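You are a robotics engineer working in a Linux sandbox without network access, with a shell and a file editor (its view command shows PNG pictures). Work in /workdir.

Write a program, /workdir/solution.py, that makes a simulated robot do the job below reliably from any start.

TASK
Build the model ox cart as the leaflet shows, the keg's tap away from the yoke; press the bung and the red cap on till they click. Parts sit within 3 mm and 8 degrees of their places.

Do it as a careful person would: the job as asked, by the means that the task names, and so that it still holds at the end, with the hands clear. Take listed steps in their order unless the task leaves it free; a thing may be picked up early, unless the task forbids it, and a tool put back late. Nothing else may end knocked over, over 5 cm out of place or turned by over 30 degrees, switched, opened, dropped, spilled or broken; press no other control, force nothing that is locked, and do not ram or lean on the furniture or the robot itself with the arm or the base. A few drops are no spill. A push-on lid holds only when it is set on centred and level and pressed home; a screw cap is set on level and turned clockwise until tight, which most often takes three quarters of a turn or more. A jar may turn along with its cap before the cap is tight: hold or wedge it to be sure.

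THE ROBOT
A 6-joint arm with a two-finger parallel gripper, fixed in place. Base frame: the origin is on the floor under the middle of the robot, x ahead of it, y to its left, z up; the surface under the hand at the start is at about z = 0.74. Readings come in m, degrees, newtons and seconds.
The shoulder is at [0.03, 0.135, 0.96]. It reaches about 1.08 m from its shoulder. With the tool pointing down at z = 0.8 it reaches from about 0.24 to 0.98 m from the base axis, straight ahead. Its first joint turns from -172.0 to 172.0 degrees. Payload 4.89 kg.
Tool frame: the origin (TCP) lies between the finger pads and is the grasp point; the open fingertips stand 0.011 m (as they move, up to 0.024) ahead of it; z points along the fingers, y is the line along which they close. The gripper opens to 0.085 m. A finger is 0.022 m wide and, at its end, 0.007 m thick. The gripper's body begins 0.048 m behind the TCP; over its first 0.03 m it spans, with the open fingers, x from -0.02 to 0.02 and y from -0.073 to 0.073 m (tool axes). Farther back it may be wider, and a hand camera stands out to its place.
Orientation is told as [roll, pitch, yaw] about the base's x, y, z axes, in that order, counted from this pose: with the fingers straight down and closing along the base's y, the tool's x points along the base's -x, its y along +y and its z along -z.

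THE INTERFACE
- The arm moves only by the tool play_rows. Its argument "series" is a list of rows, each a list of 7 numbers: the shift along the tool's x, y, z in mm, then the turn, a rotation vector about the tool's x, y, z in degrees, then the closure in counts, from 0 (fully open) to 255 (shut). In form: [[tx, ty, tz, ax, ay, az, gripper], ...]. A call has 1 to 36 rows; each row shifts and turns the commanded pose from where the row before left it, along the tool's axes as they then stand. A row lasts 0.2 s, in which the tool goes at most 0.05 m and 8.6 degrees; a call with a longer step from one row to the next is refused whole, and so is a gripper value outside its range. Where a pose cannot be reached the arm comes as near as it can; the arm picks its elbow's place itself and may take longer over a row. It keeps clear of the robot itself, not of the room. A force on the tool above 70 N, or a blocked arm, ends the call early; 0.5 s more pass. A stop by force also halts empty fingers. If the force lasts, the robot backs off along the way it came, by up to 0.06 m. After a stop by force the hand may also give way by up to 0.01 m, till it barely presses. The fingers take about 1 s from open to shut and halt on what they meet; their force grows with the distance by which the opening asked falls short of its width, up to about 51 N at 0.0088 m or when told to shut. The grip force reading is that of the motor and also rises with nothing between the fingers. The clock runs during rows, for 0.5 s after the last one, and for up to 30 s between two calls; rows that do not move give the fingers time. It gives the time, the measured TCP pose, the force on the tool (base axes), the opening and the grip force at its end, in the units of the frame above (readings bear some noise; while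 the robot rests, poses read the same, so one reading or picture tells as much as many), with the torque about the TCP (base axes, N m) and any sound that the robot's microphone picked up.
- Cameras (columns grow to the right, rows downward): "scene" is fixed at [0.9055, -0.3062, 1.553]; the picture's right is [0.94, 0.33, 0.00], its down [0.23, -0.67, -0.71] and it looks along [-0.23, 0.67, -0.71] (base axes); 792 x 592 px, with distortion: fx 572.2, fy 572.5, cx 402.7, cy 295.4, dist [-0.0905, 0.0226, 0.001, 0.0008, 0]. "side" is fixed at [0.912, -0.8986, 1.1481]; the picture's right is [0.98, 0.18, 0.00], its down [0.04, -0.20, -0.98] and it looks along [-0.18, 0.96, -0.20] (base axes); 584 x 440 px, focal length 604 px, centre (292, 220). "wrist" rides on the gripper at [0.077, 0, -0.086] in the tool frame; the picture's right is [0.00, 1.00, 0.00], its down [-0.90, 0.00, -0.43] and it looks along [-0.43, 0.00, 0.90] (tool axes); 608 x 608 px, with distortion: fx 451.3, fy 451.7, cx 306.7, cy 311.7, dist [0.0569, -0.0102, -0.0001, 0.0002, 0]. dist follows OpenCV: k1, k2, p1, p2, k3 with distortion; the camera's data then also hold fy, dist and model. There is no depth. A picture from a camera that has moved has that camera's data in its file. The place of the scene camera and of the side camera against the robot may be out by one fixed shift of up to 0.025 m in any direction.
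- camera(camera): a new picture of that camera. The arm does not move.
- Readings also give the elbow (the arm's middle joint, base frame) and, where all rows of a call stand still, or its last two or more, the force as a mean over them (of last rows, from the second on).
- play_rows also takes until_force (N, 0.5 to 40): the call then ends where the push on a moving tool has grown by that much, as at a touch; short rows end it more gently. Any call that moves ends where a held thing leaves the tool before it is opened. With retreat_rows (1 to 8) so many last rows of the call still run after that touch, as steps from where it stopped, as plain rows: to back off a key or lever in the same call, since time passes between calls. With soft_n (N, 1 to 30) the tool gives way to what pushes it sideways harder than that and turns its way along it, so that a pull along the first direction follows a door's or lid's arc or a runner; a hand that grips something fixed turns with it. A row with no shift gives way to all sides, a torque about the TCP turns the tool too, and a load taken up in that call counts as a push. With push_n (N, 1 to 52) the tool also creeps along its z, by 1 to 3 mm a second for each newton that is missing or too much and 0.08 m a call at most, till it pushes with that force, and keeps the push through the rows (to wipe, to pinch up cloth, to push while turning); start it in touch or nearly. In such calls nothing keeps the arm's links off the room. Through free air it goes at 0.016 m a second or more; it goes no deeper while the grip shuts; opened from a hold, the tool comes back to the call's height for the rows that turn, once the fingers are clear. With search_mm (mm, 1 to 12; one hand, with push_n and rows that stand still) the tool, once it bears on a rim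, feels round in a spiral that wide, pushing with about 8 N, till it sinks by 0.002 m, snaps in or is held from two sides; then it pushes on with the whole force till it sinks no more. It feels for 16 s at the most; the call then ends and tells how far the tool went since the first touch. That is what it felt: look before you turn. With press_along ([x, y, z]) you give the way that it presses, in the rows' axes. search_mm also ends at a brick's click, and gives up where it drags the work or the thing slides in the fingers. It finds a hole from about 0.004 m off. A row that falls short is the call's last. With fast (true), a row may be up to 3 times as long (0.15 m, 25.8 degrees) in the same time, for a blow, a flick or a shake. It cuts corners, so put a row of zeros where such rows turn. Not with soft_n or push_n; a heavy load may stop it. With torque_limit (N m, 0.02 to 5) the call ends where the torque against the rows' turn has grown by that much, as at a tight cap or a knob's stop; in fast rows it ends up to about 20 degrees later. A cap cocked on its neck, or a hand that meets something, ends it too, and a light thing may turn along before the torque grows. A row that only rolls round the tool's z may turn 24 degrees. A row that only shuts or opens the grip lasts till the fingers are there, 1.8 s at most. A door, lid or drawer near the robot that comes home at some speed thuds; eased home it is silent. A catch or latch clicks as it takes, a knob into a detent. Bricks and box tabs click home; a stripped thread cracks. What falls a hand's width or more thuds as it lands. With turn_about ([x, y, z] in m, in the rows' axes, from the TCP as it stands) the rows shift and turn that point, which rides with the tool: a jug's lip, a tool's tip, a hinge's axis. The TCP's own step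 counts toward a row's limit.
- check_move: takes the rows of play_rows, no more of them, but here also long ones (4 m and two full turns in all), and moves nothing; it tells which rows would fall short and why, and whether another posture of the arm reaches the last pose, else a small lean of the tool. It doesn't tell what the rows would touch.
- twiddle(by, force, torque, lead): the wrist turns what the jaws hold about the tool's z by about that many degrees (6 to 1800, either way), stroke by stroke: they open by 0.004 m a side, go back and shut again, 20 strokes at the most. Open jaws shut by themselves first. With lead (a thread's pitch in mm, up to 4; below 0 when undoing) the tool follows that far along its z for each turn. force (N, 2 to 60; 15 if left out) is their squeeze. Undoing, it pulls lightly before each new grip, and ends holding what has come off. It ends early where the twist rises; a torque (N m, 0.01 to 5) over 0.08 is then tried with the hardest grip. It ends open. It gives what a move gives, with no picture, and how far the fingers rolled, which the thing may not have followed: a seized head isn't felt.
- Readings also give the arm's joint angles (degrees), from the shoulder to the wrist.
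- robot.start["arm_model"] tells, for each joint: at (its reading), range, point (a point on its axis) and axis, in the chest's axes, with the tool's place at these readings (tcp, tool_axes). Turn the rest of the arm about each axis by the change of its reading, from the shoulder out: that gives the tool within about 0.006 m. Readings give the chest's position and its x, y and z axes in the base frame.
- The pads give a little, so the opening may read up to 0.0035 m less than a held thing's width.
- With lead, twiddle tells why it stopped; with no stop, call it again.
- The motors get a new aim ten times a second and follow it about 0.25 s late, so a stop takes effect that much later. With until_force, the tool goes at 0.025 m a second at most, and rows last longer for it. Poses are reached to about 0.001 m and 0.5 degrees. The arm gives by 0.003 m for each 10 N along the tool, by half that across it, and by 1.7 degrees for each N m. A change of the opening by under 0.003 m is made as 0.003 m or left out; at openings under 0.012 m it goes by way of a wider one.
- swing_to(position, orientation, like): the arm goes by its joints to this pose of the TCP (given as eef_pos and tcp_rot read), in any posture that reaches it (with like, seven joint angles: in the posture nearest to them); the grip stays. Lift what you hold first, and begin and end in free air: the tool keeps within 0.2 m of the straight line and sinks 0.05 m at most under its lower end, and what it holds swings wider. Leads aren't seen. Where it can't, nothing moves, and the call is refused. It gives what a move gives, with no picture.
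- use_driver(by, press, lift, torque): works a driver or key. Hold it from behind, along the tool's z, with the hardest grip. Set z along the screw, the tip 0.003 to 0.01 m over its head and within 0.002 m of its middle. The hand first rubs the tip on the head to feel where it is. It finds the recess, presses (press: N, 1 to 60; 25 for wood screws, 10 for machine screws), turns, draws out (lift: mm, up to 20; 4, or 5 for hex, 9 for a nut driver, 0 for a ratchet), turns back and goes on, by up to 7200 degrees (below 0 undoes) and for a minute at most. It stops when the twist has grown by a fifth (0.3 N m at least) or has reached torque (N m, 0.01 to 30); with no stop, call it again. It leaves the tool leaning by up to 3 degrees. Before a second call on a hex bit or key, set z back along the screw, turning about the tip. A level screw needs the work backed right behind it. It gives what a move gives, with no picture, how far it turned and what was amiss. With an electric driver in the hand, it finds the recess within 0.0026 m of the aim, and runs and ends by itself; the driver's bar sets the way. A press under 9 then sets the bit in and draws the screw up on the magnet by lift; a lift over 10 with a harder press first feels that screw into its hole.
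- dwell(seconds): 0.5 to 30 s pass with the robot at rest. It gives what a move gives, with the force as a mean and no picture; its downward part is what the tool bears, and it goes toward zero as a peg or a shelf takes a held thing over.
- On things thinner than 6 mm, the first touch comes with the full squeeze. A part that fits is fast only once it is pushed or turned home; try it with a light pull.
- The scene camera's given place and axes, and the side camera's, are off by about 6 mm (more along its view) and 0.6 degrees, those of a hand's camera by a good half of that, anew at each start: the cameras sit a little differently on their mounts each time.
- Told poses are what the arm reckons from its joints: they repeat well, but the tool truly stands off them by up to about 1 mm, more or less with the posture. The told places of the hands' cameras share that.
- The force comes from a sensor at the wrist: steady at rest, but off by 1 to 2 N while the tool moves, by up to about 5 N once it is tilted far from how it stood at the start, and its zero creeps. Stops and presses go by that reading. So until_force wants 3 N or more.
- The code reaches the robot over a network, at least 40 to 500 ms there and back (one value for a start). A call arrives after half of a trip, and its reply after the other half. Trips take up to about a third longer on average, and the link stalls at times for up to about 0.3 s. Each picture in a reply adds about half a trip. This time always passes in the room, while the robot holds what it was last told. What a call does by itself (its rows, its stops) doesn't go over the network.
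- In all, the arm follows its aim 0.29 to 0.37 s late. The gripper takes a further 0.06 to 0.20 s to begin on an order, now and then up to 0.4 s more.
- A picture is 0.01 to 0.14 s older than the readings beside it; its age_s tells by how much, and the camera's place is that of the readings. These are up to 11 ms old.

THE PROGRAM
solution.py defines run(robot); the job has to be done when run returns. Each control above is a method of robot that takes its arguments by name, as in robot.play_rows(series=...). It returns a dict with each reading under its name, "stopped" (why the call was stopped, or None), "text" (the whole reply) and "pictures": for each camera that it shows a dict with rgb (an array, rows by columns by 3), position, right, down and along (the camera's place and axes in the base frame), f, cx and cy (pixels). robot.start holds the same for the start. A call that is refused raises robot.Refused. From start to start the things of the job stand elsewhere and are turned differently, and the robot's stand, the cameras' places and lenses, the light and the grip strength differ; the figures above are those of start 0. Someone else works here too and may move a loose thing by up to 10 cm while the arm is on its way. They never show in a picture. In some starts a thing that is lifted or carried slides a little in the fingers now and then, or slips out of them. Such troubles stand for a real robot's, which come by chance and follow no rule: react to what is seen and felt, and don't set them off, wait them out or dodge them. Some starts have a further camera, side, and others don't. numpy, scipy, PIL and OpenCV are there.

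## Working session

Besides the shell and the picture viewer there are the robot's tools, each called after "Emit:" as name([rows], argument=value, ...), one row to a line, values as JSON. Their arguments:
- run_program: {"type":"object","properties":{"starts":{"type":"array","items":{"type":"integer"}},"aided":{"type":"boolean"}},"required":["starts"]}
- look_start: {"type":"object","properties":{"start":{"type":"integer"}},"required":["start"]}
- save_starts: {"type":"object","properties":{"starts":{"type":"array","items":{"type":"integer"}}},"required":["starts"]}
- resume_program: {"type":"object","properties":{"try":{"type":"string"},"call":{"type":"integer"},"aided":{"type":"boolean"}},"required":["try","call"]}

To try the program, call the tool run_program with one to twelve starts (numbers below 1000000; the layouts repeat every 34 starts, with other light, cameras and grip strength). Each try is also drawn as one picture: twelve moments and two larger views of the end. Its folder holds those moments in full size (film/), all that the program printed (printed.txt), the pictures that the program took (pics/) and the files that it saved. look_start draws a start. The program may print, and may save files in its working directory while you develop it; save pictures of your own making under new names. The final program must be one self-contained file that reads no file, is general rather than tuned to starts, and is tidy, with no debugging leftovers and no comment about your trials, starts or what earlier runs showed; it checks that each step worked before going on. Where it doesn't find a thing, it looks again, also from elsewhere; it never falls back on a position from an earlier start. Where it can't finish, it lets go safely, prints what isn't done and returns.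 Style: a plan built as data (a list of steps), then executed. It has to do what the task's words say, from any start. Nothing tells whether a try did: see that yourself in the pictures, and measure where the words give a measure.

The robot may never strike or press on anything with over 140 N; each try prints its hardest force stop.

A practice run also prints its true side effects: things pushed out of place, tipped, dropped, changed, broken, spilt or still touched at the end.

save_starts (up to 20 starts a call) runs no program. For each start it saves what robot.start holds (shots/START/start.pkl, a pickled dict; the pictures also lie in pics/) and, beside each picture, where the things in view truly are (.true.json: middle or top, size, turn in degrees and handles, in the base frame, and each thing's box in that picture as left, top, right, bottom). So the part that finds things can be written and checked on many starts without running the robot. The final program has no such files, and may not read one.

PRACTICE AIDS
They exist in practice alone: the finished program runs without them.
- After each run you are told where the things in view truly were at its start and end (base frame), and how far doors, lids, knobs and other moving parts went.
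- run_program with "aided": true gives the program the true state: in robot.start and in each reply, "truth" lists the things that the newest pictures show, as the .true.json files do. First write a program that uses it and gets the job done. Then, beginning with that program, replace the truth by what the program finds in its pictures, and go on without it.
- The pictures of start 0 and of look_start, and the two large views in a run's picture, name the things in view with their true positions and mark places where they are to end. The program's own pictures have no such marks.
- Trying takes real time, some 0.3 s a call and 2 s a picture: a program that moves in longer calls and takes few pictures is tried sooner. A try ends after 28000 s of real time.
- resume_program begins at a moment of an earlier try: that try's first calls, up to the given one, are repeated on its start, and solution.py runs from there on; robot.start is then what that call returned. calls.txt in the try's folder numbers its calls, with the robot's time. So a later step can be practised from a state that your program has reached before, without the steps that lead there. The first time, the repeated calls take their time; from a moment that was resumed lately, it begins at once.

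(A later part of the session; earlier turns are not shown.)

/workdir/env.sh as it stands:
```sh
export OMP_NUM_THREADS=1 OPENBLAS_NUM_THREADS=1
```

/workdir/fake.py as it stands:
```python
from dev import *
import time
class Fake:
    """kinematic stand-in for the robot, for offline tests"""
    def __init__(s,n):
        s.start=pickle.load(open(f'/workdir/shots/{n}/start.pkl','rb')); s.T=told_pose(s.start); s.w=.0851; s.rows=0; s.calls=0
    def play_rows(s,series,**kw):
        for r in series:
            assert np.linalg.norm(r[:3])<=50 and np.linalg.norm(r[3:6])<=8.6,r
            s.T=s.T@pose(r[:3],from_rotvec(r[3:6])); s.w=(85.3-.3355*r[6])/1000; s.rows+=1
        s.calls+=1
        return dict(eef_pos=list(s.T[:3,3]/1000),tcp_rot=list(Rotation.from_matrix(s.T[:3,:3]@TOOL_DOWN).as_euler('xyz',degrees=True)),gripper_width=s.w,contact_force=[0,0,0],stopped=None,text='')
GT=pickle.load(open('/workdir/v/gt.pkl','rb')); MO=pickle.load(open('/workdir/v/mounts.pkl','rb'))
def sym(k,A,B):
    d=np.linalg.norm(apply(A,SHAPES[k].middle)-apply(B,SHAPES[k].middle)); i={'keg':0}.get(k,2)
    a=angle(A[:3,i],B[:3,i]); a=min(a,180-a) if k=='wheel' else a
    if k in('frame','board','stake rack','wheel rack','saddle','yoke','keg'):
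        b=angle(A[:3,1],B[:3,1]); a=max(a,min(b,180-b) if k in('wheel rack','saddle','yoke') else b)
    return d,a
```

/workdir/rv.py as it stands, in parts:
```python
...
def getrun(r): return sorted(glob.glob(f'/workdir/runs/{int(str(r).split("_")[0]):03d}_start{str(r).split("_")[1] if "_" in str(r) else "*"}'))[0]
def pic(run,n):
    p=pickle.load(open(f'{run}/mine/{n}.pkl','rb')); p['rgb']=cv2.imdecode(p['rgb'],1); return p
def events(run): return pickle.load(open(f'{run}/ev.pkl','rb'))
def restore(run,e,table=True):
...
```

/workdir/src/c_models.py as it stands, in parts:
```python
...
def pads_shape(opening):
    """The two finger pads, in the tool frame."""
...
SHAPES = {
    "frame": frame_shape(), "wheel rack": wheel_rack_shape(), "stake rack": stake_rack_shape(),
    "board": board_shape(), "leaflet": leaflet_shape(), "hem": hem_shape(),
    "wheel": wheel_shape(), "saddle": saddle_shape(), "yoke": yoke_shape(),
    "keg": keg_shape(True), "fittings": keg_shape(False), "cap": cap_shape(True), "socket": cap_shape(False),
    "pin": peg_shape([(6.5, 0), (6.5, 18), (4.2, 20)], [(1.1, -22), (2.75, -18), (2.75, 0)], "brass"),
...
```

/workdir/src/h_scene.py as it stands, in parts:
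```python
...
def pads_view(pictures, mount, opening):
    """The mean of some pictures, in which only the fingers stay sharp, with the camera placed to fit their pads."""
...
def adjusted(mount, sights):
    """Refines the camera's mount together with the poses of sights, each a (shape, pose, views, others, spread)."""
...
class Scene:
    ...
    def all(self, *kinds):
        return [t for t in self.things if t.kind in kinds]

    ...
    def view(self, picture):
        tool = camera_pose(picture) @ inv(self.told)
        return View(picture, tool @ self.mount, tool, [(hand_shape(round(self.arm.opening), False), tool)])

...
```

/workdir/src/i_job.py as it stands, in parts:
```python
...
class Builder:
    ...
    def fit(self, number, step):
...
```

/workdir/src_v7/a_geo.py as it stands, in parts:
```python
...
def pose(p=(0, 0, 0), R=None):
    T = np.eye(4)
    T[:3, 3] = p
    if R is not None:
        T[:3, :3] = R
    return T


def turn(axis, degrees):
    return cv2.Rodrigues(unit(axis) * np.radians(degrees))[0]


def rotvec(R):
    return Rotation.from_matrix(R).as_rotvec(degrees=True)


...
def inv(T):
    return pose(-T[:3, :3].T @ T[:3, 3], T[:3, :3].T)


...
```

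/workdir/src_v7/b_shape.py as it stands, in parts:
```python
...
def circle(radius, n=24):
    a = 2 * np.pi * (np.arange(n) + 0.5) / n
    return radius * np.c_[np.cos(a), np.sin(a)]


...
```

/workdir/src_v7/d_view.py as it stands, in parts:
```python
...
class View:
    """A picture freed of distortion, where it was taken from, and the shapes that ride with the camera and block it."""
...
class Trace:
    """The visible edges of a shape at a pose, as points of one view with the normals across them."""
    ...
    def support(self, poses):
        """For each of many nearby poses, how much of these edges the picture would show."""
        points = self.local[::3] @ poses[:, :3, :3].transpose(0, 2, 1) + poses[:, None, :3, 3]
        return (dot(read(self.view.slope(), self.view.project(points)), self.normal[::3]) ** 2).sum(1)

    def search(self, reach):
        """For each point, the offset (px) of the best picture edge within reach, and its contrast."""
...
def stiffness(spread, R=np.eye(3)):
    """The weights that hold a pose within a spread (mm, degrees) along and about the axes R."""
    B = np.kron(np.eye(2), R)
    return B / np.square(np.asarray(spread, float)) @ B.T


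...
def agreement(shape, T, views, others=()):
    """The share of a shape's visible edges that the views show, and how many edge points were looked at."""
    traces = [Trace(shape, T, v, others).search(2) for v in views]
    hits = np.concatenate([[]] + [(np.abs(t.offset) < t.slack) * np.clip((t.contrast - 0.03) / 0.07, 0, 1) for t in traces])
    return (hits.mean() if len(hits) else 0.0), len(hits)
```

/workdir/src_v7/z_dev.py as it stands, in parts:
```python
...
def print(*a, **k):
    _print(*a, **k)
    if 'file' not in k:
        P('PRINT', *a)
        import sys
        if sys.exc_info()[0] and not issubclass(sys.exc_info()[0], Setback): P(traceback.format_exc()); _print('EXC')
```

View /workdir/v/a.png

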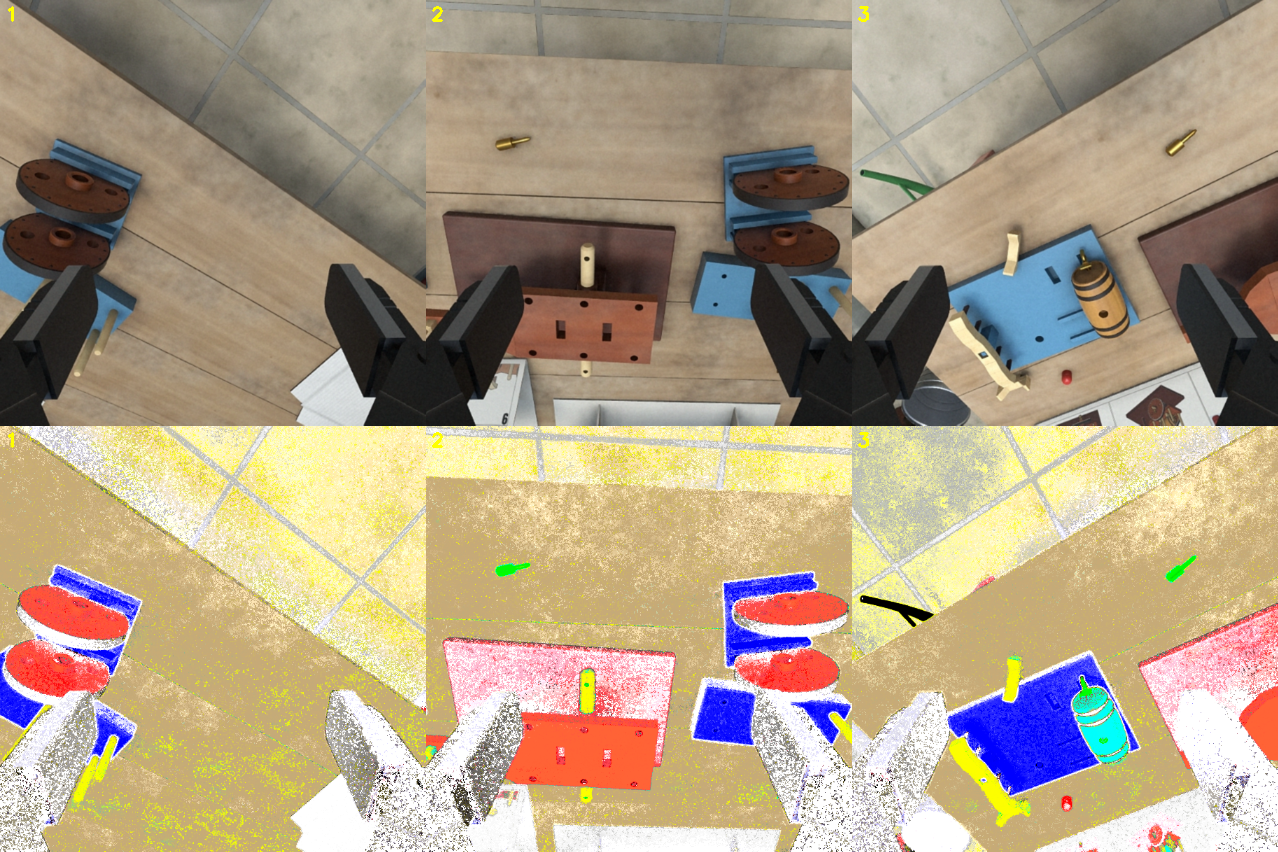

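```bash
cd /workdir && . ./env.sh && cat > o3.py <<'E'
from rv import *
run=getrun('28_46'); E=events(run)
es=[x for x in E if x['tag']=='survey'][0]
b,sc=restore(run,es,False)
ids=list(range(1,14))+list(range(33,46))
views=[sc.view(pic(run,i)) for i in ids]
F=sc.all('frame')[0].T
fx=[('frame',F)]+[(x['kind'],x['T']) for x in E[1:3]]
for k,T in fx:
    S=SHAPES[k]; T=fit(S,T,views,stiffness((8,8,.1,.02,.02,6)))
    print(k,T[:3,3],agreement(S,T,views))
    for i,v in zip(ids,views):
        a=agreement(S,T,[v])
        if a[1]>60:
            U=fit(S,T,[v],stiffness((8,8,.1,.02,.02,1)))
            print('   ',i,round(a[0],2),a[1],round(agreement(S,U,[v])[0],2),(U-T)[:2,3].round(1),pic(run,i)['age_s'])
p=pic(run,1); print({k:v for k,v in p.items() if k not in('rgb','truth')})
E
python o3.py; sed -n 1,183p src/f_arm.py
```

```text
frame [563.55 455.9  739.27] (np.float64(0.5827249707454701), 2411)
    2 0.52 257 0.98 [-0.7  2.5] 0.033
    3 0.68 84 0.97 [-1.7  1.6] 0.019
    5 0.3 107 0.78 [-3.3 -1.5] 0.024
    6 0.57 229 0.95 [-0.8 -0.9] 0.02
    7 0.85 172 0.95 [0.4 0.3] 0.038
    11 0.71 77 0.92 [1.3 0.6] 0.021
    12 0.62 161 0.92 [-0.4 -1. ] 0.039
    13 0.29 74 0.88 [-2.3 -1.7] 0.025
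    34 0.48 259 0.98 [-0.5  2.2] 0.029
    35 0.69 82 0.98 [-2.   1.5] 0.025
    37 0.31 109 0.76 [-3.3 -1.7] 0.04
    38 0.49 234 0.93 [-1.1 -1.2] 0.036
    39 0.9 167 0.97 [0.5 0.2] 0.032
    43 0.73 77 0.9 [1.1 0.7] 0.037
    44 0.64 164 0.9 [-0.8 -1. ] 0.023
    45 0.39 74 0.82 [-2.3 -1.8] 0.041
full board [802.88 107.63 742.83] (np.float64(0.5849521652768811), 2314)
    3 0.53 346 0.72 [-0.8  2. ] 0.019
    4 0.52 236 0.74 [-0.7 -1.1] 0.038
    5 0.72 275 0.71 [0.1 0.4] 0.024
    6 0.42 99 0.83 [3.4 1.7] 0.02
    13 0.7 187 0.8 [-0.4  0.1] 0.025
    35 0.54 344 0.74 [-1.   1.9] 0.025
    36 0.47 233 0.74 [-0.9 -1.5] 0.021
    37 0.73 277 0.72 [0.1 0.3] 0.04
    38 0.41 106 0.83 [2.9 1.4] 0.036
    45 0.71 183 0.78 [-0.3 -0.1] 0.041
full stake rack [328.39 696.56 739.99] (np.float64(0.456522277430795), 2303)
    1 0.4 135 0.75 [-2.1  2. ] 0.027
    2 0.35 144 0.89 [-2.8  0.3] 0.033
    7 0.37 186 0.99 [-0.6 -1.5] 0.038
    8 0.64 271 0.83 [0.2 0.2] 0.041
    9 0.16 123 0.91 [0.4 2.2] 0.016
    10 0.85 181 0.96 [0.3 0.3] 0.035
    11 0.44 102 0.87 [-0.1 -1.9] 0.021
    33 0.31 146 0.75 [-1.8  2.3] 0.033
    34 0.32 151 0.87 [-2.6 -0.1] 0.029
    39 0.34 192 0.99 [-0.6 -1.5] 0.032
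    40 0.54 272 0.84 [0.2 0.5] 0.027
    41 0.1 122 0.92 [0.5 2.2] 0.023
    42 0.72 177 0.94 [0.6 0.2] 0.042
    43 0.4 101 0.84 [-0.1 -1.9] 0.037
{'position': array([0.07, 0.42, 1.15]), 'right': array([-0.99,  0.17,  0.  ]), 'down': array([0.15, 0.89, 0.43]), 'along': array([ 0.07,  0.42, -0.9 ]), 'f': 451.3, 'cx': 306.7, 'cy': 311.7, 'fy': 451.7, 'dist': array([ 0.06, -0.01, -0.  ,  0.  ,  0.  ]), 'model': 'radial', 'age_s': 0.027}


# ---------------------------------------------------------------- moving the arm

# How far the arm gives for each newton, along the tool's axes.
GIVE = np.array([0.25, 0.25, 0.45])


class Setback(Exception):
    """Something went otherwise than planned; the step can be tried again."""


class Blocked(Setback):
    """No way was found for the arm, so it has not moved."""


class Room:
    """The things that the robot has to keep clear of."""

    def __init__(self, kinematics, bodies):
        self.kinematics, self.bodies = kinematics, bodies
        self.clouds = [apply(T, shape.cloud) for shape, T in bodies]
        self.boxes = np.array([(c.min(0), c.max(0)) for c in self.clouds]).reshape(-1, 2, 3)

    def around(self, points, limit):
        return np.flatnonzero(np.all((self.boxes[:, 0] < points.max(0) + limit) & (self.boxes[:, 1] > points.min(0) - limit), 1))

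    def gap(self, shape, T, limit=20):
        corners = apply(T, shape.corners)
        near = self.around(corners, limit)
        if not len(near):
            return limit
        return min(gaps(np.concatenate([self.clouds[i] for i in near]), [(shape, T)], limit).min(),
                   gaps(corners, [self.bodies[i] for i in near], limit).min())

    def clearance(self, tool, opening, load=None):
        """The least distance of the arm, the hand and its load (shape, pose in the hand) from everything else."""
        q = self.kinematics.joints(tool)
        if np.isnan(q[0]):
            return -np.inf
        elbow, first, second, third = self.kinematics.links(q)[1]
        balls = np.concatenate([np.linspace(a, b, 6) for a, b in [
            ((elbow + first) / 2, first), (first + 0.2 * (first - second), second), (second + 0.2 * (second - third), third),
            (third - 20 * tool[:3, 2], third + 40 * tool[:3, 2])]])
        found = [gaps(balls, [self.bodies[i] for i in self.around(balls, 80)], 80).min() - 58, balls[:, 2].min() - TABLE - 62]
        for shape, T in [(hand_shape(round(opening)), tool)] + ([(load[0], tool @ load[1])] if load else []):
            height = (shape.corners @ T[2, :3]).min() + T[2, 3] - TABLE
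            found += [self.gap(shape, T), height + 4 * (height > 0.85)]
        return min(found)


def paced(path, longest=44.0, count=1):
    """Poses along a path over 0..1, one for each row, that start and stop gently."""
    while True:
        s = np.linspace(0, 1, count + 1)
        poses = [path(x) for x in 0.25 * s + 0.75 * s * s * (3 - 2 * s)]
        worst = max(max(d / longest, a / 7.8) for d, a in map(apart, poses, poses[1:]))
        if worst <= 1:
            return poses[1:]
        count = int(count * min(worst, 3)) + 1


def route(room, A, B, opening, load=None):
    """Rows' poses from A to B: up as far as needed, across by the joints, and down. None if there is no way."""
    kinematics = room.kinematics

    def clear(poses, margin):
        middles = [between(a, b, 0.5) for a, b in zip(poses, poses[1:])]
        return all(room.clearance(T, opening, load) >= margin for T in poses + middles)

    def lifts(T):
        """Poses above T for as long as the way up is free, drawn in to stay in reach, or back from under something."""
        margin = min(room.clearance(T, opening, load) - 1, 3)
        found = [T]
        while found[-1][2, 3] < TABLE + 400 and len(found) < 24:
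            ups = [shifted(found[-1], 25 * Z - pull * unit(T[:3, 3] * (1, 1, 0))) for pull in (0, 10, 25, 50, -25)]
            ups += [shifted(found[-1], -25 * T[:3, 2]), shifted(found[-1], Z - 25 * unit(T[:3, 2] * (1, 1, 0)))]
            up = next((U for U in ups if kinematics.joints(U)[2] > 18 and clear([found[-1], U], margin)), None)
            if up is None:
                break
            found.append(up)
        return found

    def leg(poses):
        along = lambda s: between(poses[min(int(s), len(poses) - 2)], poses[min(int(s), len(poses) - 2) + 1], s - min(int(s), len(poses) - 2))
        return paced(lambda s: along(s * (len(poses) - 1))) if len(poses) > 1 else []

    if np.isnan(kinematics.joints(np.array([A, B]))).any():
        return None
    ups, downs = lifts(A), lifts(B)
    lowest = 180 if np.linalg.norm((A - B)[:2, 3]) > 150 else 0
    for height in TABLE + np.arange(lowest, 420, 30):
        i, j = (min(np.searchsorted([T[2, 3] for T in side], height), len(side) - 1) for side in (ups, downs))
        qa, qb = kinematics.joints(np.array([ups[i], downs[j]]))
        across = paced(lambda s: kinematics.links(qa + s * (qb - qa))[0])
        if clear([ups[i]] + across, 8 if len(across) < 4 else 16):
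            return leg(ups[:i + 1]) + across + leg(downs[j::-1])
    return None


class Arm:
    """Drives the robot, and keeps track of the pose that it was last told (aim) and the one that it reads (at)."""

    def __init__(self, robot):
        self.robot, self.kinematics, self.clicked = robot, Kinematics(robot.start), False
        self.shift, self.twist = np.zeros(3), np.eye(4)
        self.read(robot.start)
        self.aim, self.closure = self.at, 0

    def reckon_from(self, T):
        """Takes T for the pose in which the tool stands, and corrects the readings by as much from now on."""
        self.shift, self.twist = (T - self.told)[:3, 3], pose(R=self.told[:3, :3].T @ T[:3, :3])
        self.at, self.aim = T, T @ inv(self.at) @ self.aim

    def read(self, reply):
        self.told, self.opening = told_pose(reply), 1000 * reply["gripper_width"]
        self.at = shifted(self.told @ self.twist, self.shift)
        self.force = np.array(reply["contact_force"])
        self.listen(reply)

    def listen(self, reply):
        self.clicked |= bool(re.search("heard:.*(snap|click)", reply["text"]))

    def picture(self):
        reply = self.robot.camera(camera="wrist")
        self.listen(reply)
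        return reply["pictures"]["wrist"]

    def play(self, poses, **options):
        """Runs through the poses, one a row, and tells whether it got to the end."""
        for first in range(0, len(poses), 36):
            some = poses[first:first + 36]
            steps = [self.twist @ inv(a) @ b @ inv(self.twist) for a, b in zip([self.aim] + some, some)]
            rows = [[*D[:3, 3].tolist(), *rotvec(D[:3, :3]).tolist(), self.closure] for D in steps]
            try:
                reply = self.robot.play_rows(series=rows, **options)
            except self.robot.Refused as refusal:
                raise Setback(f"the robot refused a move: {refusal}")
            self.read(reply)
            if reply["stopped"] or "out of reach" in reply["text"]:
                self.aim = self.at
                return False
            self.aim = some[-1]
        return True

    def follow(self, poses, wary=0):
        """A move through free air, which over its last wary millimetres would end at a touch."""
        first = max([0] + [i + 1 for i, T in enumerate(poses) if apart(T, poses[-1])[0] >= wary])
        if wary:
            arrived = self.play(poses[:first]) and self.play(poses[first:] + poses[-1:], until_force=12)
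        else:
            arrived = self.play(poses + poses[-1:])
        if not arrived:
            raise Setback("the arm was stopped on its way")
        far, turned = apart(self.aim, self.at)
        if far > 1.6 or turned > 0.8:
            self.aim = self.at
        else:
            self.aim = between(self.aim, self.at, 0.3)

    def line(self, T, longest=30.0):
        self.follow(paced(lambda s: between(self.aim, T, s), longest))

    def feel(self, T, force, step=2.5):
        """Goes straight to T in short rows, and tells whether it met something on the way."""
        far, turned = apart(self.aim, T)
        count = int(max(far / step, turned / 2)) + 1
        return not self.play([between(self.aim, T, (i + 1) / count) for i in range(count)] + [T], until_force=force)

    def bear(self, force):
        """Shifts the aim by as much as the arm gives, so that the force on the tool comes to read as asked."""
        R = self.aim[:3, :3]
        self.play([shifted(self.aim, R @ (GIVE * (R.T @ (self.force - force))))] * 3)

    def open_to(self, opening):
        closure = int(np.clip(round((85.3 - opening) / 0.3355), 0, 255))
        if closure != self.closure:
            self.closure = closure
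            self.play([self.aim])

    def shut(self):
        self.closure = 255
        self.play([self.aim, self.aim])
```

```bash
cd /workdir && . ./env.sh && cat > o4.py <<'E'
from rv import *
run=getrun('28_46'); E=events(run)
es=[x for x in E if x['tag']=='survey'][0]
b,sc=restore(run,E[0],False)
ids=list(range(1,14))
views=[sc.view(pic(run,i)) for i in ids]
fx=[(x['kind'],x['T']) for x in E[0:3]]
mount=sc.mount; m0=mount
for it in range(4):
    sights=[(SHAPES[k],T,views,[],(5,5,1,.05,.05,3)) for k,T in fx]
    mount,*poses=adjusted(mount,sights)
    fx=[(k,T) for (k,_),T in zip(fx,poses)]
    for v in views: v.T=v.tool@mount
    print(mount[:3,3],rotvec(mount[:3,:3]@m0[:3,:3].T),[(round(agreement(SHAPES[k],T,views)[0],2),T[:3,3].round(1)) for k,T in fx])
for k,T in fx:
    S=SHAPES[k]
    for i,v in zip(ids,views):
        a=agreement(S,T,[v])
        if a[1]>60:
            U=fit(S,T,[v],stiffness((8,8,.1,.02,.02,1)))
            print('   ',k,i,round(a[0],2),a[1],round(agreement(S,U,[v])[0],2),(U-T)[:2,3].round(1))
print([ (t['name'],t) for t in pic(run,2)['truth']][0])
print(sc.told[:3,3], rotvec(m0[:3,:3]@sc.told[:3,:3].T))
E
python o4.py; for r in runs/028_* runs/024_*; do echo $r $(grep -m4 "spot" $r/log.txt | awk '{print $(NF-3)}' | tr '\n' ' ') $(grep -m1 " survey" $r/log.txt | cut -c15-80); done
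```

```text
[ 70.87   2.31 -88.5 ] [-0.28  0.44  0.99] [(np.float64(0.85), array([563.2, 456.8, 739.8])), (np.float64(0.85), array([804.8, 107.8, 739.6])), (np.float64(0.92), array([328.3, 698. , 739.5]))]
[ 71.     2.49 -88.45] [-0.28  0.45  0.99] [(np.float64(0.84), array([563. , 456.8, 739.7])), (np.float64(0.86), array([804.5, 107.9, 739.5])), (np.float64(0.92), array([328.1, 697.9, 739.4]))]
[ 71.     2.54 -88.45] [-0.27  0.45  0.99] [(np.float64(0.84), array([562.9, 456.8, 739.6])), (np.float64(0.86), array([804.5, 107.9, 739.5])), (np.float64(0.92), array([328.1, 697.9, 739.4]))]
[ 71.     2.57 -88.45] [-0.27  0.45  0.99] [(np.float64(0.84), array([562.9, 456.8, 739.7])), (np.float64(0.86), array([804.5, 107.9, 739.5])), (np.float64(0.92), array([328.1, 697.9, 739.4]))]
    frame 2 0.92 261 0.94 [0.1 0.4]
    frame 3 0.41 79 0.89 [1.4 0.5]
    frame 5 0.71 104 0.77 [-0.6 -0.1]
    frame 6 0.93 228 0.94 [ 0.1 -0.1]
    frame 7 0.96 172 0.95 [-0.1 -0.1]
    frame 11 0.93 79 0.93 [0.1 0.1]
    frame 12 0.93 163 0.92 [-0.1  0.1]
    frame 13 0.82 70 0.9 [-0.3  0.3]
    full board 3 0.82 351 0.82 [0.1 0. ]
    full board 4 0.87 238 0.87 [-0.   0.1]
    full board 5 0.9 278 0.88 [-0.1 -0.1]
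    full board 6 0.81 104 0.82 [0.3 0.2]
    full board 13 0.85 190 0.85 [ 0.  -0.1]
    full stake rack 1 0.78 146 0.78 [-0.4 -0.1]
    full stake rack 2 0.88 130 0.86 [ 0.1 -0.1]
    full stake rack 7 1.0 186 1.0 [ 0.2 -0.2]
    full stake rack 8 0.97 272 0.97 [ 0.2 -0.1]
    full stake rack 9 0.93 125 0.92 [ 0.1 -0. ]
    full stake rack 10 0.98 179 0.97 [-0.2  0.1]
    full stake rack 11 0.82 101 0.88 [-0.2  0.4]
('cart frame', {'name': 'cart frame', 'centre': [0.562, 0.455, 0.803], 'size': [0.31, 0.21, 0.126], 'yaw': -47.0, 'tilt': 0, 'foot_top_z': [0.74, 0.866]})
[ 76.9   0.7 -85.5] [ 0.07  0.18 -0.56]
runs/028_start100 0.83 0.87 0.96 0.85 survey [ 73.99 -2.84 -76.8 ] [-0.14 1.01 -0.01] [('frame', [624.
runs/028_start32 0.86 0.9 0.92 0.89 survey [ 76.27 -0.23 -81.33] [ 0.7 0.49 -0.03] [('frame', [622.
runs/028_start41 0.68 0.86 0.8 0.73 survey [ 77.98 1.1 -84.31] [ 0.85 -0.57 0.28] [('frame', [567.
runs/028_start44 0.85 0.84 0.94 0.75 survey [ 77.53 -0.1 -85.15] [ 0.3 -0.21 -0.08] [('frame', [452.
runs/028_start46 0.4 0.35 0.29 0.08 PRINT survey table: the cart's frame is not to be seen
runs/028_start52 0.81 0.82 0.84 0.75 survey [ 74.75 -2.18 -87.74] [ 0.28 -0.63 -0.25] [('frame', [600.
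runs/028_start55 0.81 0.86 0.94 0.86 survey [ 75.61 -1.59 -83.91] [ 0.54 -0.39 0.06] [('frame', [663.
runs/028_start66 0.86 0.89 0.89 0.87 survey [ 79.41 4.33 -91.79] [ 0.82 -0.69 0.21] [('frame', [623.
runs/024_start19 0.81 0.89 0.94 0.88 survey [ 79.7 -1.17 -93.52] [-0.88 -0.23 0.17] [('frame', [430.
runs/024_start24 0.67 0.61 0.81 0.69 survey [ 75.99 -3.8 -86.35] [ 0.73 0.66 -0.19] [('frame', [668.
runs/024_start27 0.76 0.79 0.95 0.9 survey [ 74.06 -0.38 -78.96] [ 0.5 -0.35 -0.21] [('frame', [528.
runs/024_start28 0.77 0.84 0.91 0.8 survey [ 78.42 -0.19 -80.72] [ 0.82 0.58 -0.53] [('frame', [489.
runs/024_start3 0.87 0.88 0.91 0.85 survey [ 74.3 -1.29 -81.05] [-0.66 -0.35 0.31] [('frame', [485.
runs/024_start32 0.86 0.9 0.93 0.88 survey [ 76.27 -0.24 -81.33] [0.72 0.32 0.06] [('frame', [622.0,
runs/024_start48 0.81 0.76 0.9 0.88 survey [ 82.11 3.59 -90.25] [ 0.99 0.42 -0.06] [('frame', [498.
runs/024_start5 0.8 0.88 0.83 0.84 survey [ 75.75 -0.77 -89.59] [0.17 0.77 0.06] [('frame', [577.0,
runs/024_start64 0.74 0.69 0.82 0.77 survey [ 77.25 2.35 -85.49] [-0.33 0.41 -0.34] [('frame', [504.
runs/024_start66 0.86 0.88 0.89 0.86 survey [ 79.41 4.32 -91.79] [ 0.8 -0.54 0.09] [('frame', [623.
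```

```bash
cd /workdir && . ./env.sh && cat >> o4.py <<'E'
pics=[pic(run,i) for i in ids]
pads=pads_view(pics,sc.told,85.1)
S=pads_shape(85.1)
print(pads.T[:3,3],agreement(S,np.eye(4),[pads]), sc.arm.opening)
ims=[]
def ov(v):
    s=3;im=cv2.resize((v.image[:,:,::-1]//32*1.8).clip(0,255).astype("u1"),None,fx=s,fy=s,interpolation=cv2.INTER_CUBIC)
    t=Trace(S,np.eye(4),v,count=500).search(2)
    for u,o,c in zip(t.uv,t.offset,t.contrast):
        p=(u+.5)*s-.5; cv2.circle(im,(int(p[0]*16),int(p[1]*16)),16,(0,255,0) if abs(o)<1 and c>.05 else (255,0,255),-1,cv2.LINE_AA,4)
    return np.hstack([im[360*s:560*s,0:170*s],im[360*s:560*s,-170*s:]])
ims.append(ov(pads))
pads.T=mount; print(agreement(S,np.eye(4),[pads]))
ims.append(ov(pads))
for sp in [(3,3,3,.5,.5,.5),(3,3,3,.01,.01,.01),(3,3,3,3,3,3)]:
    U=fit(S,np.eye(4),[pads],stiffness(sp),(),(6,4,3,2,2),pivot=0*X); print(sp,U[:3,3],rotvec(U[:3,:3]),agreement(S,U,[pads]))
cv2.imwrite('v/a.png',np.vstack(ims))
E
python o4.py | tail -6
```

```text
[ 76.9   0.7 -85.5] [ 0.07  0.18 -0.56]
[ 73.42   0.21 -88.89] (np.float64(0.8210993749631006), 172) 85.3
(np.float64(0.35337136732414365), 176)
(3, 3, 3, 0.5, 0.5, 0.5) [-0.95  0.19  0.7 ] [-0.35 -0.27 -0.51] (np.float64(0.5315329472095459), 174)
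(3, 3, 3, 0.01, 0.01, 0.01) [-0.74  0.2   0.74] [ 0. -0. -0.] (np.float64(0.5351733784325895), 173)
(3, 3, 3, 3, 3, 3) [-0.76  0.13  0.41] [-2.09 -2.56 -0.38] (np.float64(0.5288720808280577), 171)
```

View /workdir/v/a.png

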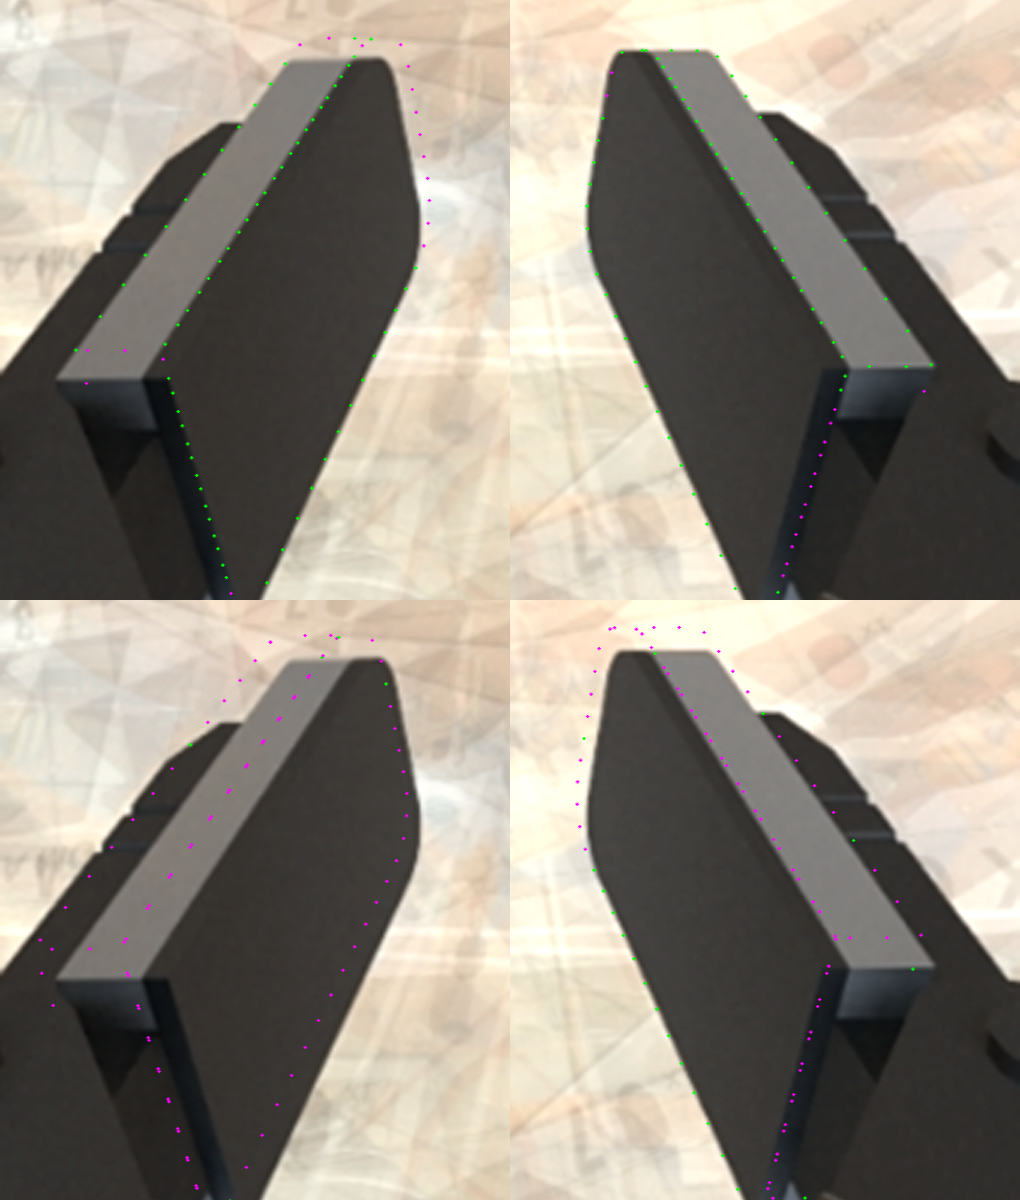

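```bash
cd /workdir && . ./env.sh && cat > o5.py <<'E'
from rv import *
def pads_view2(pictures, mount, opening):
    view = View(dict(pictures[0], rgb=sum(np.float32(p["rgb"]) for p in pictures) / len(pictures)), mount)
    pads, here, trials = pads_shape(opening), np.eye(4), []
    shifts = np.array([pose(mount[:3, :3] @ v) for v in np.mgrid[-12:13, -10:11, -16:17].reshape(3, -1).T])
    for roll in np.arange(-1.8, 2, 0.6):
        view.T = mount @ pose(R=turn(Z, roll))
        view.T = inv(shifts[Trace(pads, here, view).support(shifts).argmax()]) @ view.T
        view.T = inv(fit(pads, here, [view], stiffness((3, 3, 3, 0.5, 0.5, 0.5)), (), (6, 4, 3, 2, 2), pivot=view.T[:3, 3])) @ view.T
        trials.append((agreement(pads, here, [view])[0], view.T))
    view.T, view.tool = max(trials, key=lambda t: t[0])[1], here
    return view,trials
seen=set()
for run in sorted(glob.glob('runs/0*_start*'))[::-1]:
    n=run.split('start')[1]
    if n in seen or not os.path.exists(run+'/mine/13.pkl') or not os.path.exists(run+'/ev.pkl'): continue
    E=events(run)
    if E[0]['pic']!=13 or 'told' not in E[0]: continue
    seen.add(n); told=E[0]['told']; op=round(E[0]['opening'],1)
    pics=[pic(run,i) for i in range(1,14)]
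    a=pads_view(pics,told,op); t=time.time(); b,tr=pads_view2(pics,told,op); t=time.time()-t
    print(run[5:],round(agreement(pads_shape(op),np.eye(4),[a])[0],2),np.array([x[0] for x in tr]).round(2),(b.T-a.T)[:3,3].round(1),rotvec(a.T[:3,:3].T@b.T[:3,:3]).round(2),'abs',rotvec(told[:3,:3].T@b.T[:3,:3]).round(1),(told[:3,:3].T@(b.T-told)[:3,3]).round(0),round(t,1))
E
python o5.py
```

```text
028_start66 0.95 [0.83 0.83 0.95 0.95 0.95 0.81 0.68] [0. 0. 0.] [-0. -0.  0.] abs [ 0.   0.4 -0.1] [ 5.  0. -7.] 0.7
028_start55 0.97 [0.82 0.82 0.82 0.97 0.97 0.97 0.85] [0.  0.1 0. ] [-0.   -0.03  0.02] abs [ 0.  -0.3  0.1] [-1.  0.  2.] 0.7
028_start52 0.95 [0.85 0.68 0.87 0.95 0.95 0.94 0.81] [0. 0. 0.] [-0. -0.  0.] abs [-0.1  0.5  0. ] [-1.  3. -1.] 0.7
028_start46 0.83 [0.66 0.98 0.97 0.84 0.97 0.99 0.81] [-0.6  1.7  0.7] [ 0.4  -0.27  1.14] abs [ 0.6 -0.1  0.6] [ 1.  5. -1.] 0.6
028_start44 0.97 [0.67 0.9  0.75 0.97 0.97 0.87 0.86] [-0.  0.  0.] [-0. -0.  0.] abs [ 0.  -0.1  0. ] [ 0. -1.  0.] 0.6
028_start41 0.96 [0.8  0.96 0.96 0.96 0.96 0.81 0.65] [-0.  0. -0.] [ 0. -0.  0.] abs [ 0.1  0.3 -0.2] [ 2. -1.  1.] 0.6
028_start32 0.99 [0.81 0.99 0.99 0.99 0.99 0.85 0.66] [-0.  0. -0.] [ 0.   -0.01  0.01] abs [-0.1 -0.1 -0.4] [ 0. -2.  4.] 0.6
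028_start100 1.0 [0.78 1.   1.   1.   0.83 0.85 0.84] [ 0. -0.  0.] [-0.  0. -0.] abs [ 0.3  0.2 -0.4] [-3. -2.  9.] 0.6
027_start64 0.98 [0.98 0.98 0.98 0.98 0.86 0.97 0.83] [ 0.  -0.1  0. ] [-0.    0.02 -0.02] abs [-0.  -0.4 -0.2] [ 2. -0.  0.] 0.6
027_start3 0.98 [0.82 0.76 0.98 0.98 0.98 0.86 0.99] [0.  0.1 0. ] [-0.01 -0.04  0.02] abs [-0.   0.3 -0.2] [-2.  1.  6.] 0.6
027_start28 0.99 [0.99 0.99 0.99 0.99 0.86 0.88 0.68] [-0.  -0.1 -0. ] [ 0.01  0.03 -0.02] abs [ 0.1 -0.1 -0.3] [ 0. -4.  4.] 0.6
027_start27 0.99 [0.73 0.99 0.99 0.99 0.99 0.99 0.85] [-0.  0.  0.] [ 0. -0.  0.] abs [-0. -0. -0.] [ 0. -0.  7.] 0.6
024_start5 0.98 [0.82 0.98 0.98 0.98 0.98 0.98 0.83] [ 0. -0.  0.] [-0.01  0.01 -0.01] abs [-0.1  0.1  0. ] [-1.  2. -3.] 0.6
024_start48 0.98 [0.98 0.98 0.98 0.98 0.98 0.8  0.81] [ 0.  -0.1  0. ] [-0.01  0.04 -0.03] abs [ 0.1  0.3 -0.2] [ 5. -4. -7.] 0.6
024_start24 0.96 [0.8  0.8  0.8  0.96 0.96 0.82 0.96] [0. 0. 0.] [-0. -0. -0.] abs [0.2 0.6 0.3] [-3.  0. -0.] 0.7
024_start19 0.97 [0.82 0.97 0.97 0.97 0.97 0.84 0.76] [-0.  0. -0.] [ 0.   -0.01  0.01] abs [ 0.1  0.3 -0.3] [-2.  1. -9.] 0.7
023_start9 0.98 [0.69 0.8  0.79 0.98 0.98 0.98 0.84] [ 0. -0.  0.] [-0.01  0.   -0.  ] abs [-0.4  0.3  0.2] [-2.  3.  9.] 0.7
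023_start62 0.98 [0.98 0.98 0.98 0.98 0.84 0.84 0.84] [ 0.  -0.1  0. ] [-0.01  0.04 -0.03] abs [ 0.1  0.1 -0.1] [-2. -0.  2.] 0.7
023_start35 0.96 [0.84 0.87 0.96 0.96 0.96 0.96 0.86] [ 0. -0.  0.] [-0.01  0.01 -0.01] abs [0.  0.1 0.1] [ -1.   0. -10.] 0.7
023_start33 0.97 [0.82 0.81 0.96 0.96 0.97 0.82 0.7 ] [0.  0.1 0. ] [-0.   -0.02  0.02] abs [ 0.2 -0.1 -0.1] [-1.  3. -3.] 0.7
023_start29 0.96 [0.84 0.84 0.96 0.96 0.97 0.81 0.8 ] [0. 0. 0.] [-0.01 -0.02  0.  ] abs [-0.1  0.1  0.1] [ 3.  1. -4.] 0.7
022_start31 0.97 [0.74 0.97 0.97 0.97 0.83 0.97 0.83] [-0.  -0.3 -0.1] [ 0.02  0.08 -0.1 ] abs [0.3 0.2 0.1] [ 1. -4. -2.] 0.7
022_start30 0.97 [0.82 0.98 0.97 0.97 0.97 0.97 0.97] [ 0.  -0.1 -0. ] [-0.    0.03 -0.03] abs [-0.1  0.2  0. ] [ 1. -2. -7.] 0.7
022_start25 0.98 [0.8  0.81 0.98 0.99 0.98 0.98 0.98] [ 0. -0.  0.] [-0.  0. -0.] abs [0.2 0.1 0.4] [ 1.  0. -2.] 0.6
022_start23 0.98 [0.86 0.96 0.98 0.98 0.98 0.98 0.7 ] [-0.  0. -0.] [ 0.01 -0.02 -0.01] abs [ 0.2 -0.1  0. ] [-3.  2. -2.] 0.7
022_start16 0.99 [0.82 0.81 0.99 0.99 0.98 0.84 0.83] [ 0. -0.  0.] [-0.  0.  0.] abs [-0.2  0.2  0.3] [ 2. -0.  3.] 0.7
021_start26 0.98 [0.98 0.98 0.98 0.98 0.98 0.79 0.85] [-0.  0. -0.] [-0.   -0.01  0.01] abs [-0.  -0.2 -0.1] [0. 6. 4.] 0.7
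021_start22 0.97 [0.79 0.81 0.97 0.97 0.97 0.97 0.86] [-0.  -0.1 -0. ] [ 0.01  0.02 -0.01] abs [-0.1  0.3 -0.2] [ 2. -1. -7.] 0.7
021_start20 0.97 [0.97 0.97 0.97 0.97 0.97 0.81 0.8 ] [-0.  0.  0.] [ 0.   -0.01 -0.  ] abs [ 0.3  0.2 -0.2] [ 1.  4. -2.] 0.7
017_start8 0.96 [0.66 0.95 0.95 0.96 0.81 0.84 0.84] [ 0. -0.  0.] [-0.  0. -0.] abs [-0.1  0.  -0.1] [0. 2. 0.] 0.6
017_start6 0.98 [0.63 0.84 0.84 0.98 0.98 0.85 0.85] [-0.  0. -0.] [ 0. -0.  0.] abs [ 0.1 -0.   0.2] [ 1.  5. -5.] 0.6
017_start4 0.96 [0.81 0.96 0.96 0.96 0.96 0.84 0.84] [-0.  -0.1 -0. ] [ 0.01  0.03 -0.01] abs [-0.1 -0.1  0. ] [2. 2. 2.] 0.6
017_start18 0.93 [0.82 0.79 0.93 0.93 0.93 0.84 0.85] [-0.  0. -0.] [ 0.01 -0.    0.  ] abs [ 0.2  0.1 -0.2] [-0. -4.  2.] 0.6
017_start15 0.98 [0.83 0.82 0.75 0.98 0.98 0.98 0.83] [-0. -0. -0.] [0. 0. 0.] abs [-0.4  0.4  0. ] [-0.  2. -6.] 0.6
017_start14 0.98 [0.85 0.98 0.98 0.98 0.98 0.83 0.83] [-0. -0. -0.] [ 0.01  0.01 -0.01] abs [ 0.1 -0.  -0.1] [ 3. -1. -3.] 0.6
017_start13 0.97 [0.67 0.97 0.97 0.97 0.97 0.97 0.81] [ 0.  -0.1  0. ] [-0.    0.03 -0.02] abs [-0.1  0.3 -0.1] [ 1. -1.  3.] 0.6
017_start12 0.99 [0.82 0.82 0.99 0.99 0.99 0.81 0.84] [ 0.  0. -0.] [-0. -0.  0.] abs [0.2 0.2 0.1] [ 1.  1. -1.] 0.7
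017_start11 0.97 [0.81 0.97 0.97 0.97 0.97 0.82 0.84] [-0. -0. -0.] [ 0.  0. -0.] abs [ 0.1  0.1 -0.4] [ 2. -2.  1.] 0.7
017_start10 0.99 [0.99 0.99 0.99 0.99 0.99 0.87 0.65] [ 0.  -0.1  0. ] [-0.01  0.04 -0.03] abs [ 0.3  0.3 -0.3] [ 4.  2. -1.] 0.7
016_start7 0.98 [0.98 0.98 0.98 0.98 0.86 0.86 0.85] [-0.1 -0.3 -0.2] [ 0.05  0.05 -0.17] abs [ 0.   0.1 -0.4] [-2.  0.  7.] 0.7
016_start21 0.97 [0.79 0.98 0.97 0.97 0.97 0.87 0.87] [-0.1 -0.2 -0.1] [ 0.03  0.07 -0.1 ] abs [-0.1  0.   0.1] [-3. -2.  4.] 0.7
016_start2 0.96 [0.86 0.85 0.96 0.96 0.96 0.96 0.67] [ 0. -0.  0.] [-0.  0. -0.] abs [ 0.3 -0.1  0. ] [ 0.  1. -1.] 0.7
016_start17 0.99 [0.67 0.99 0.99 0.99 0.99 0.82 0.84] [ 0.  -0.1 -0. ] [-0.    0.03 -0.02] abs [-0.3  0.  -0.3] [ 4. -2.  5.] 0.7
016_start0 0.98 [0.81 0.79 0.98 0.98 0.98 0.82 0.84] [-0. -0. -0.] [ 0.01  0.01 -0.01] abs [0.1 0.3 0.1] [ 2. -2.  4.] 0.7
013_start1 0.99 [0.67 0.99 0.98 0.99 0.99 0.99 0.83] [-0.  0. -0.] [ 0.01 -0.01  0.01] abs [ 0.1 -0.1  0.2] [ 0. -5.  3.] 0.6
```

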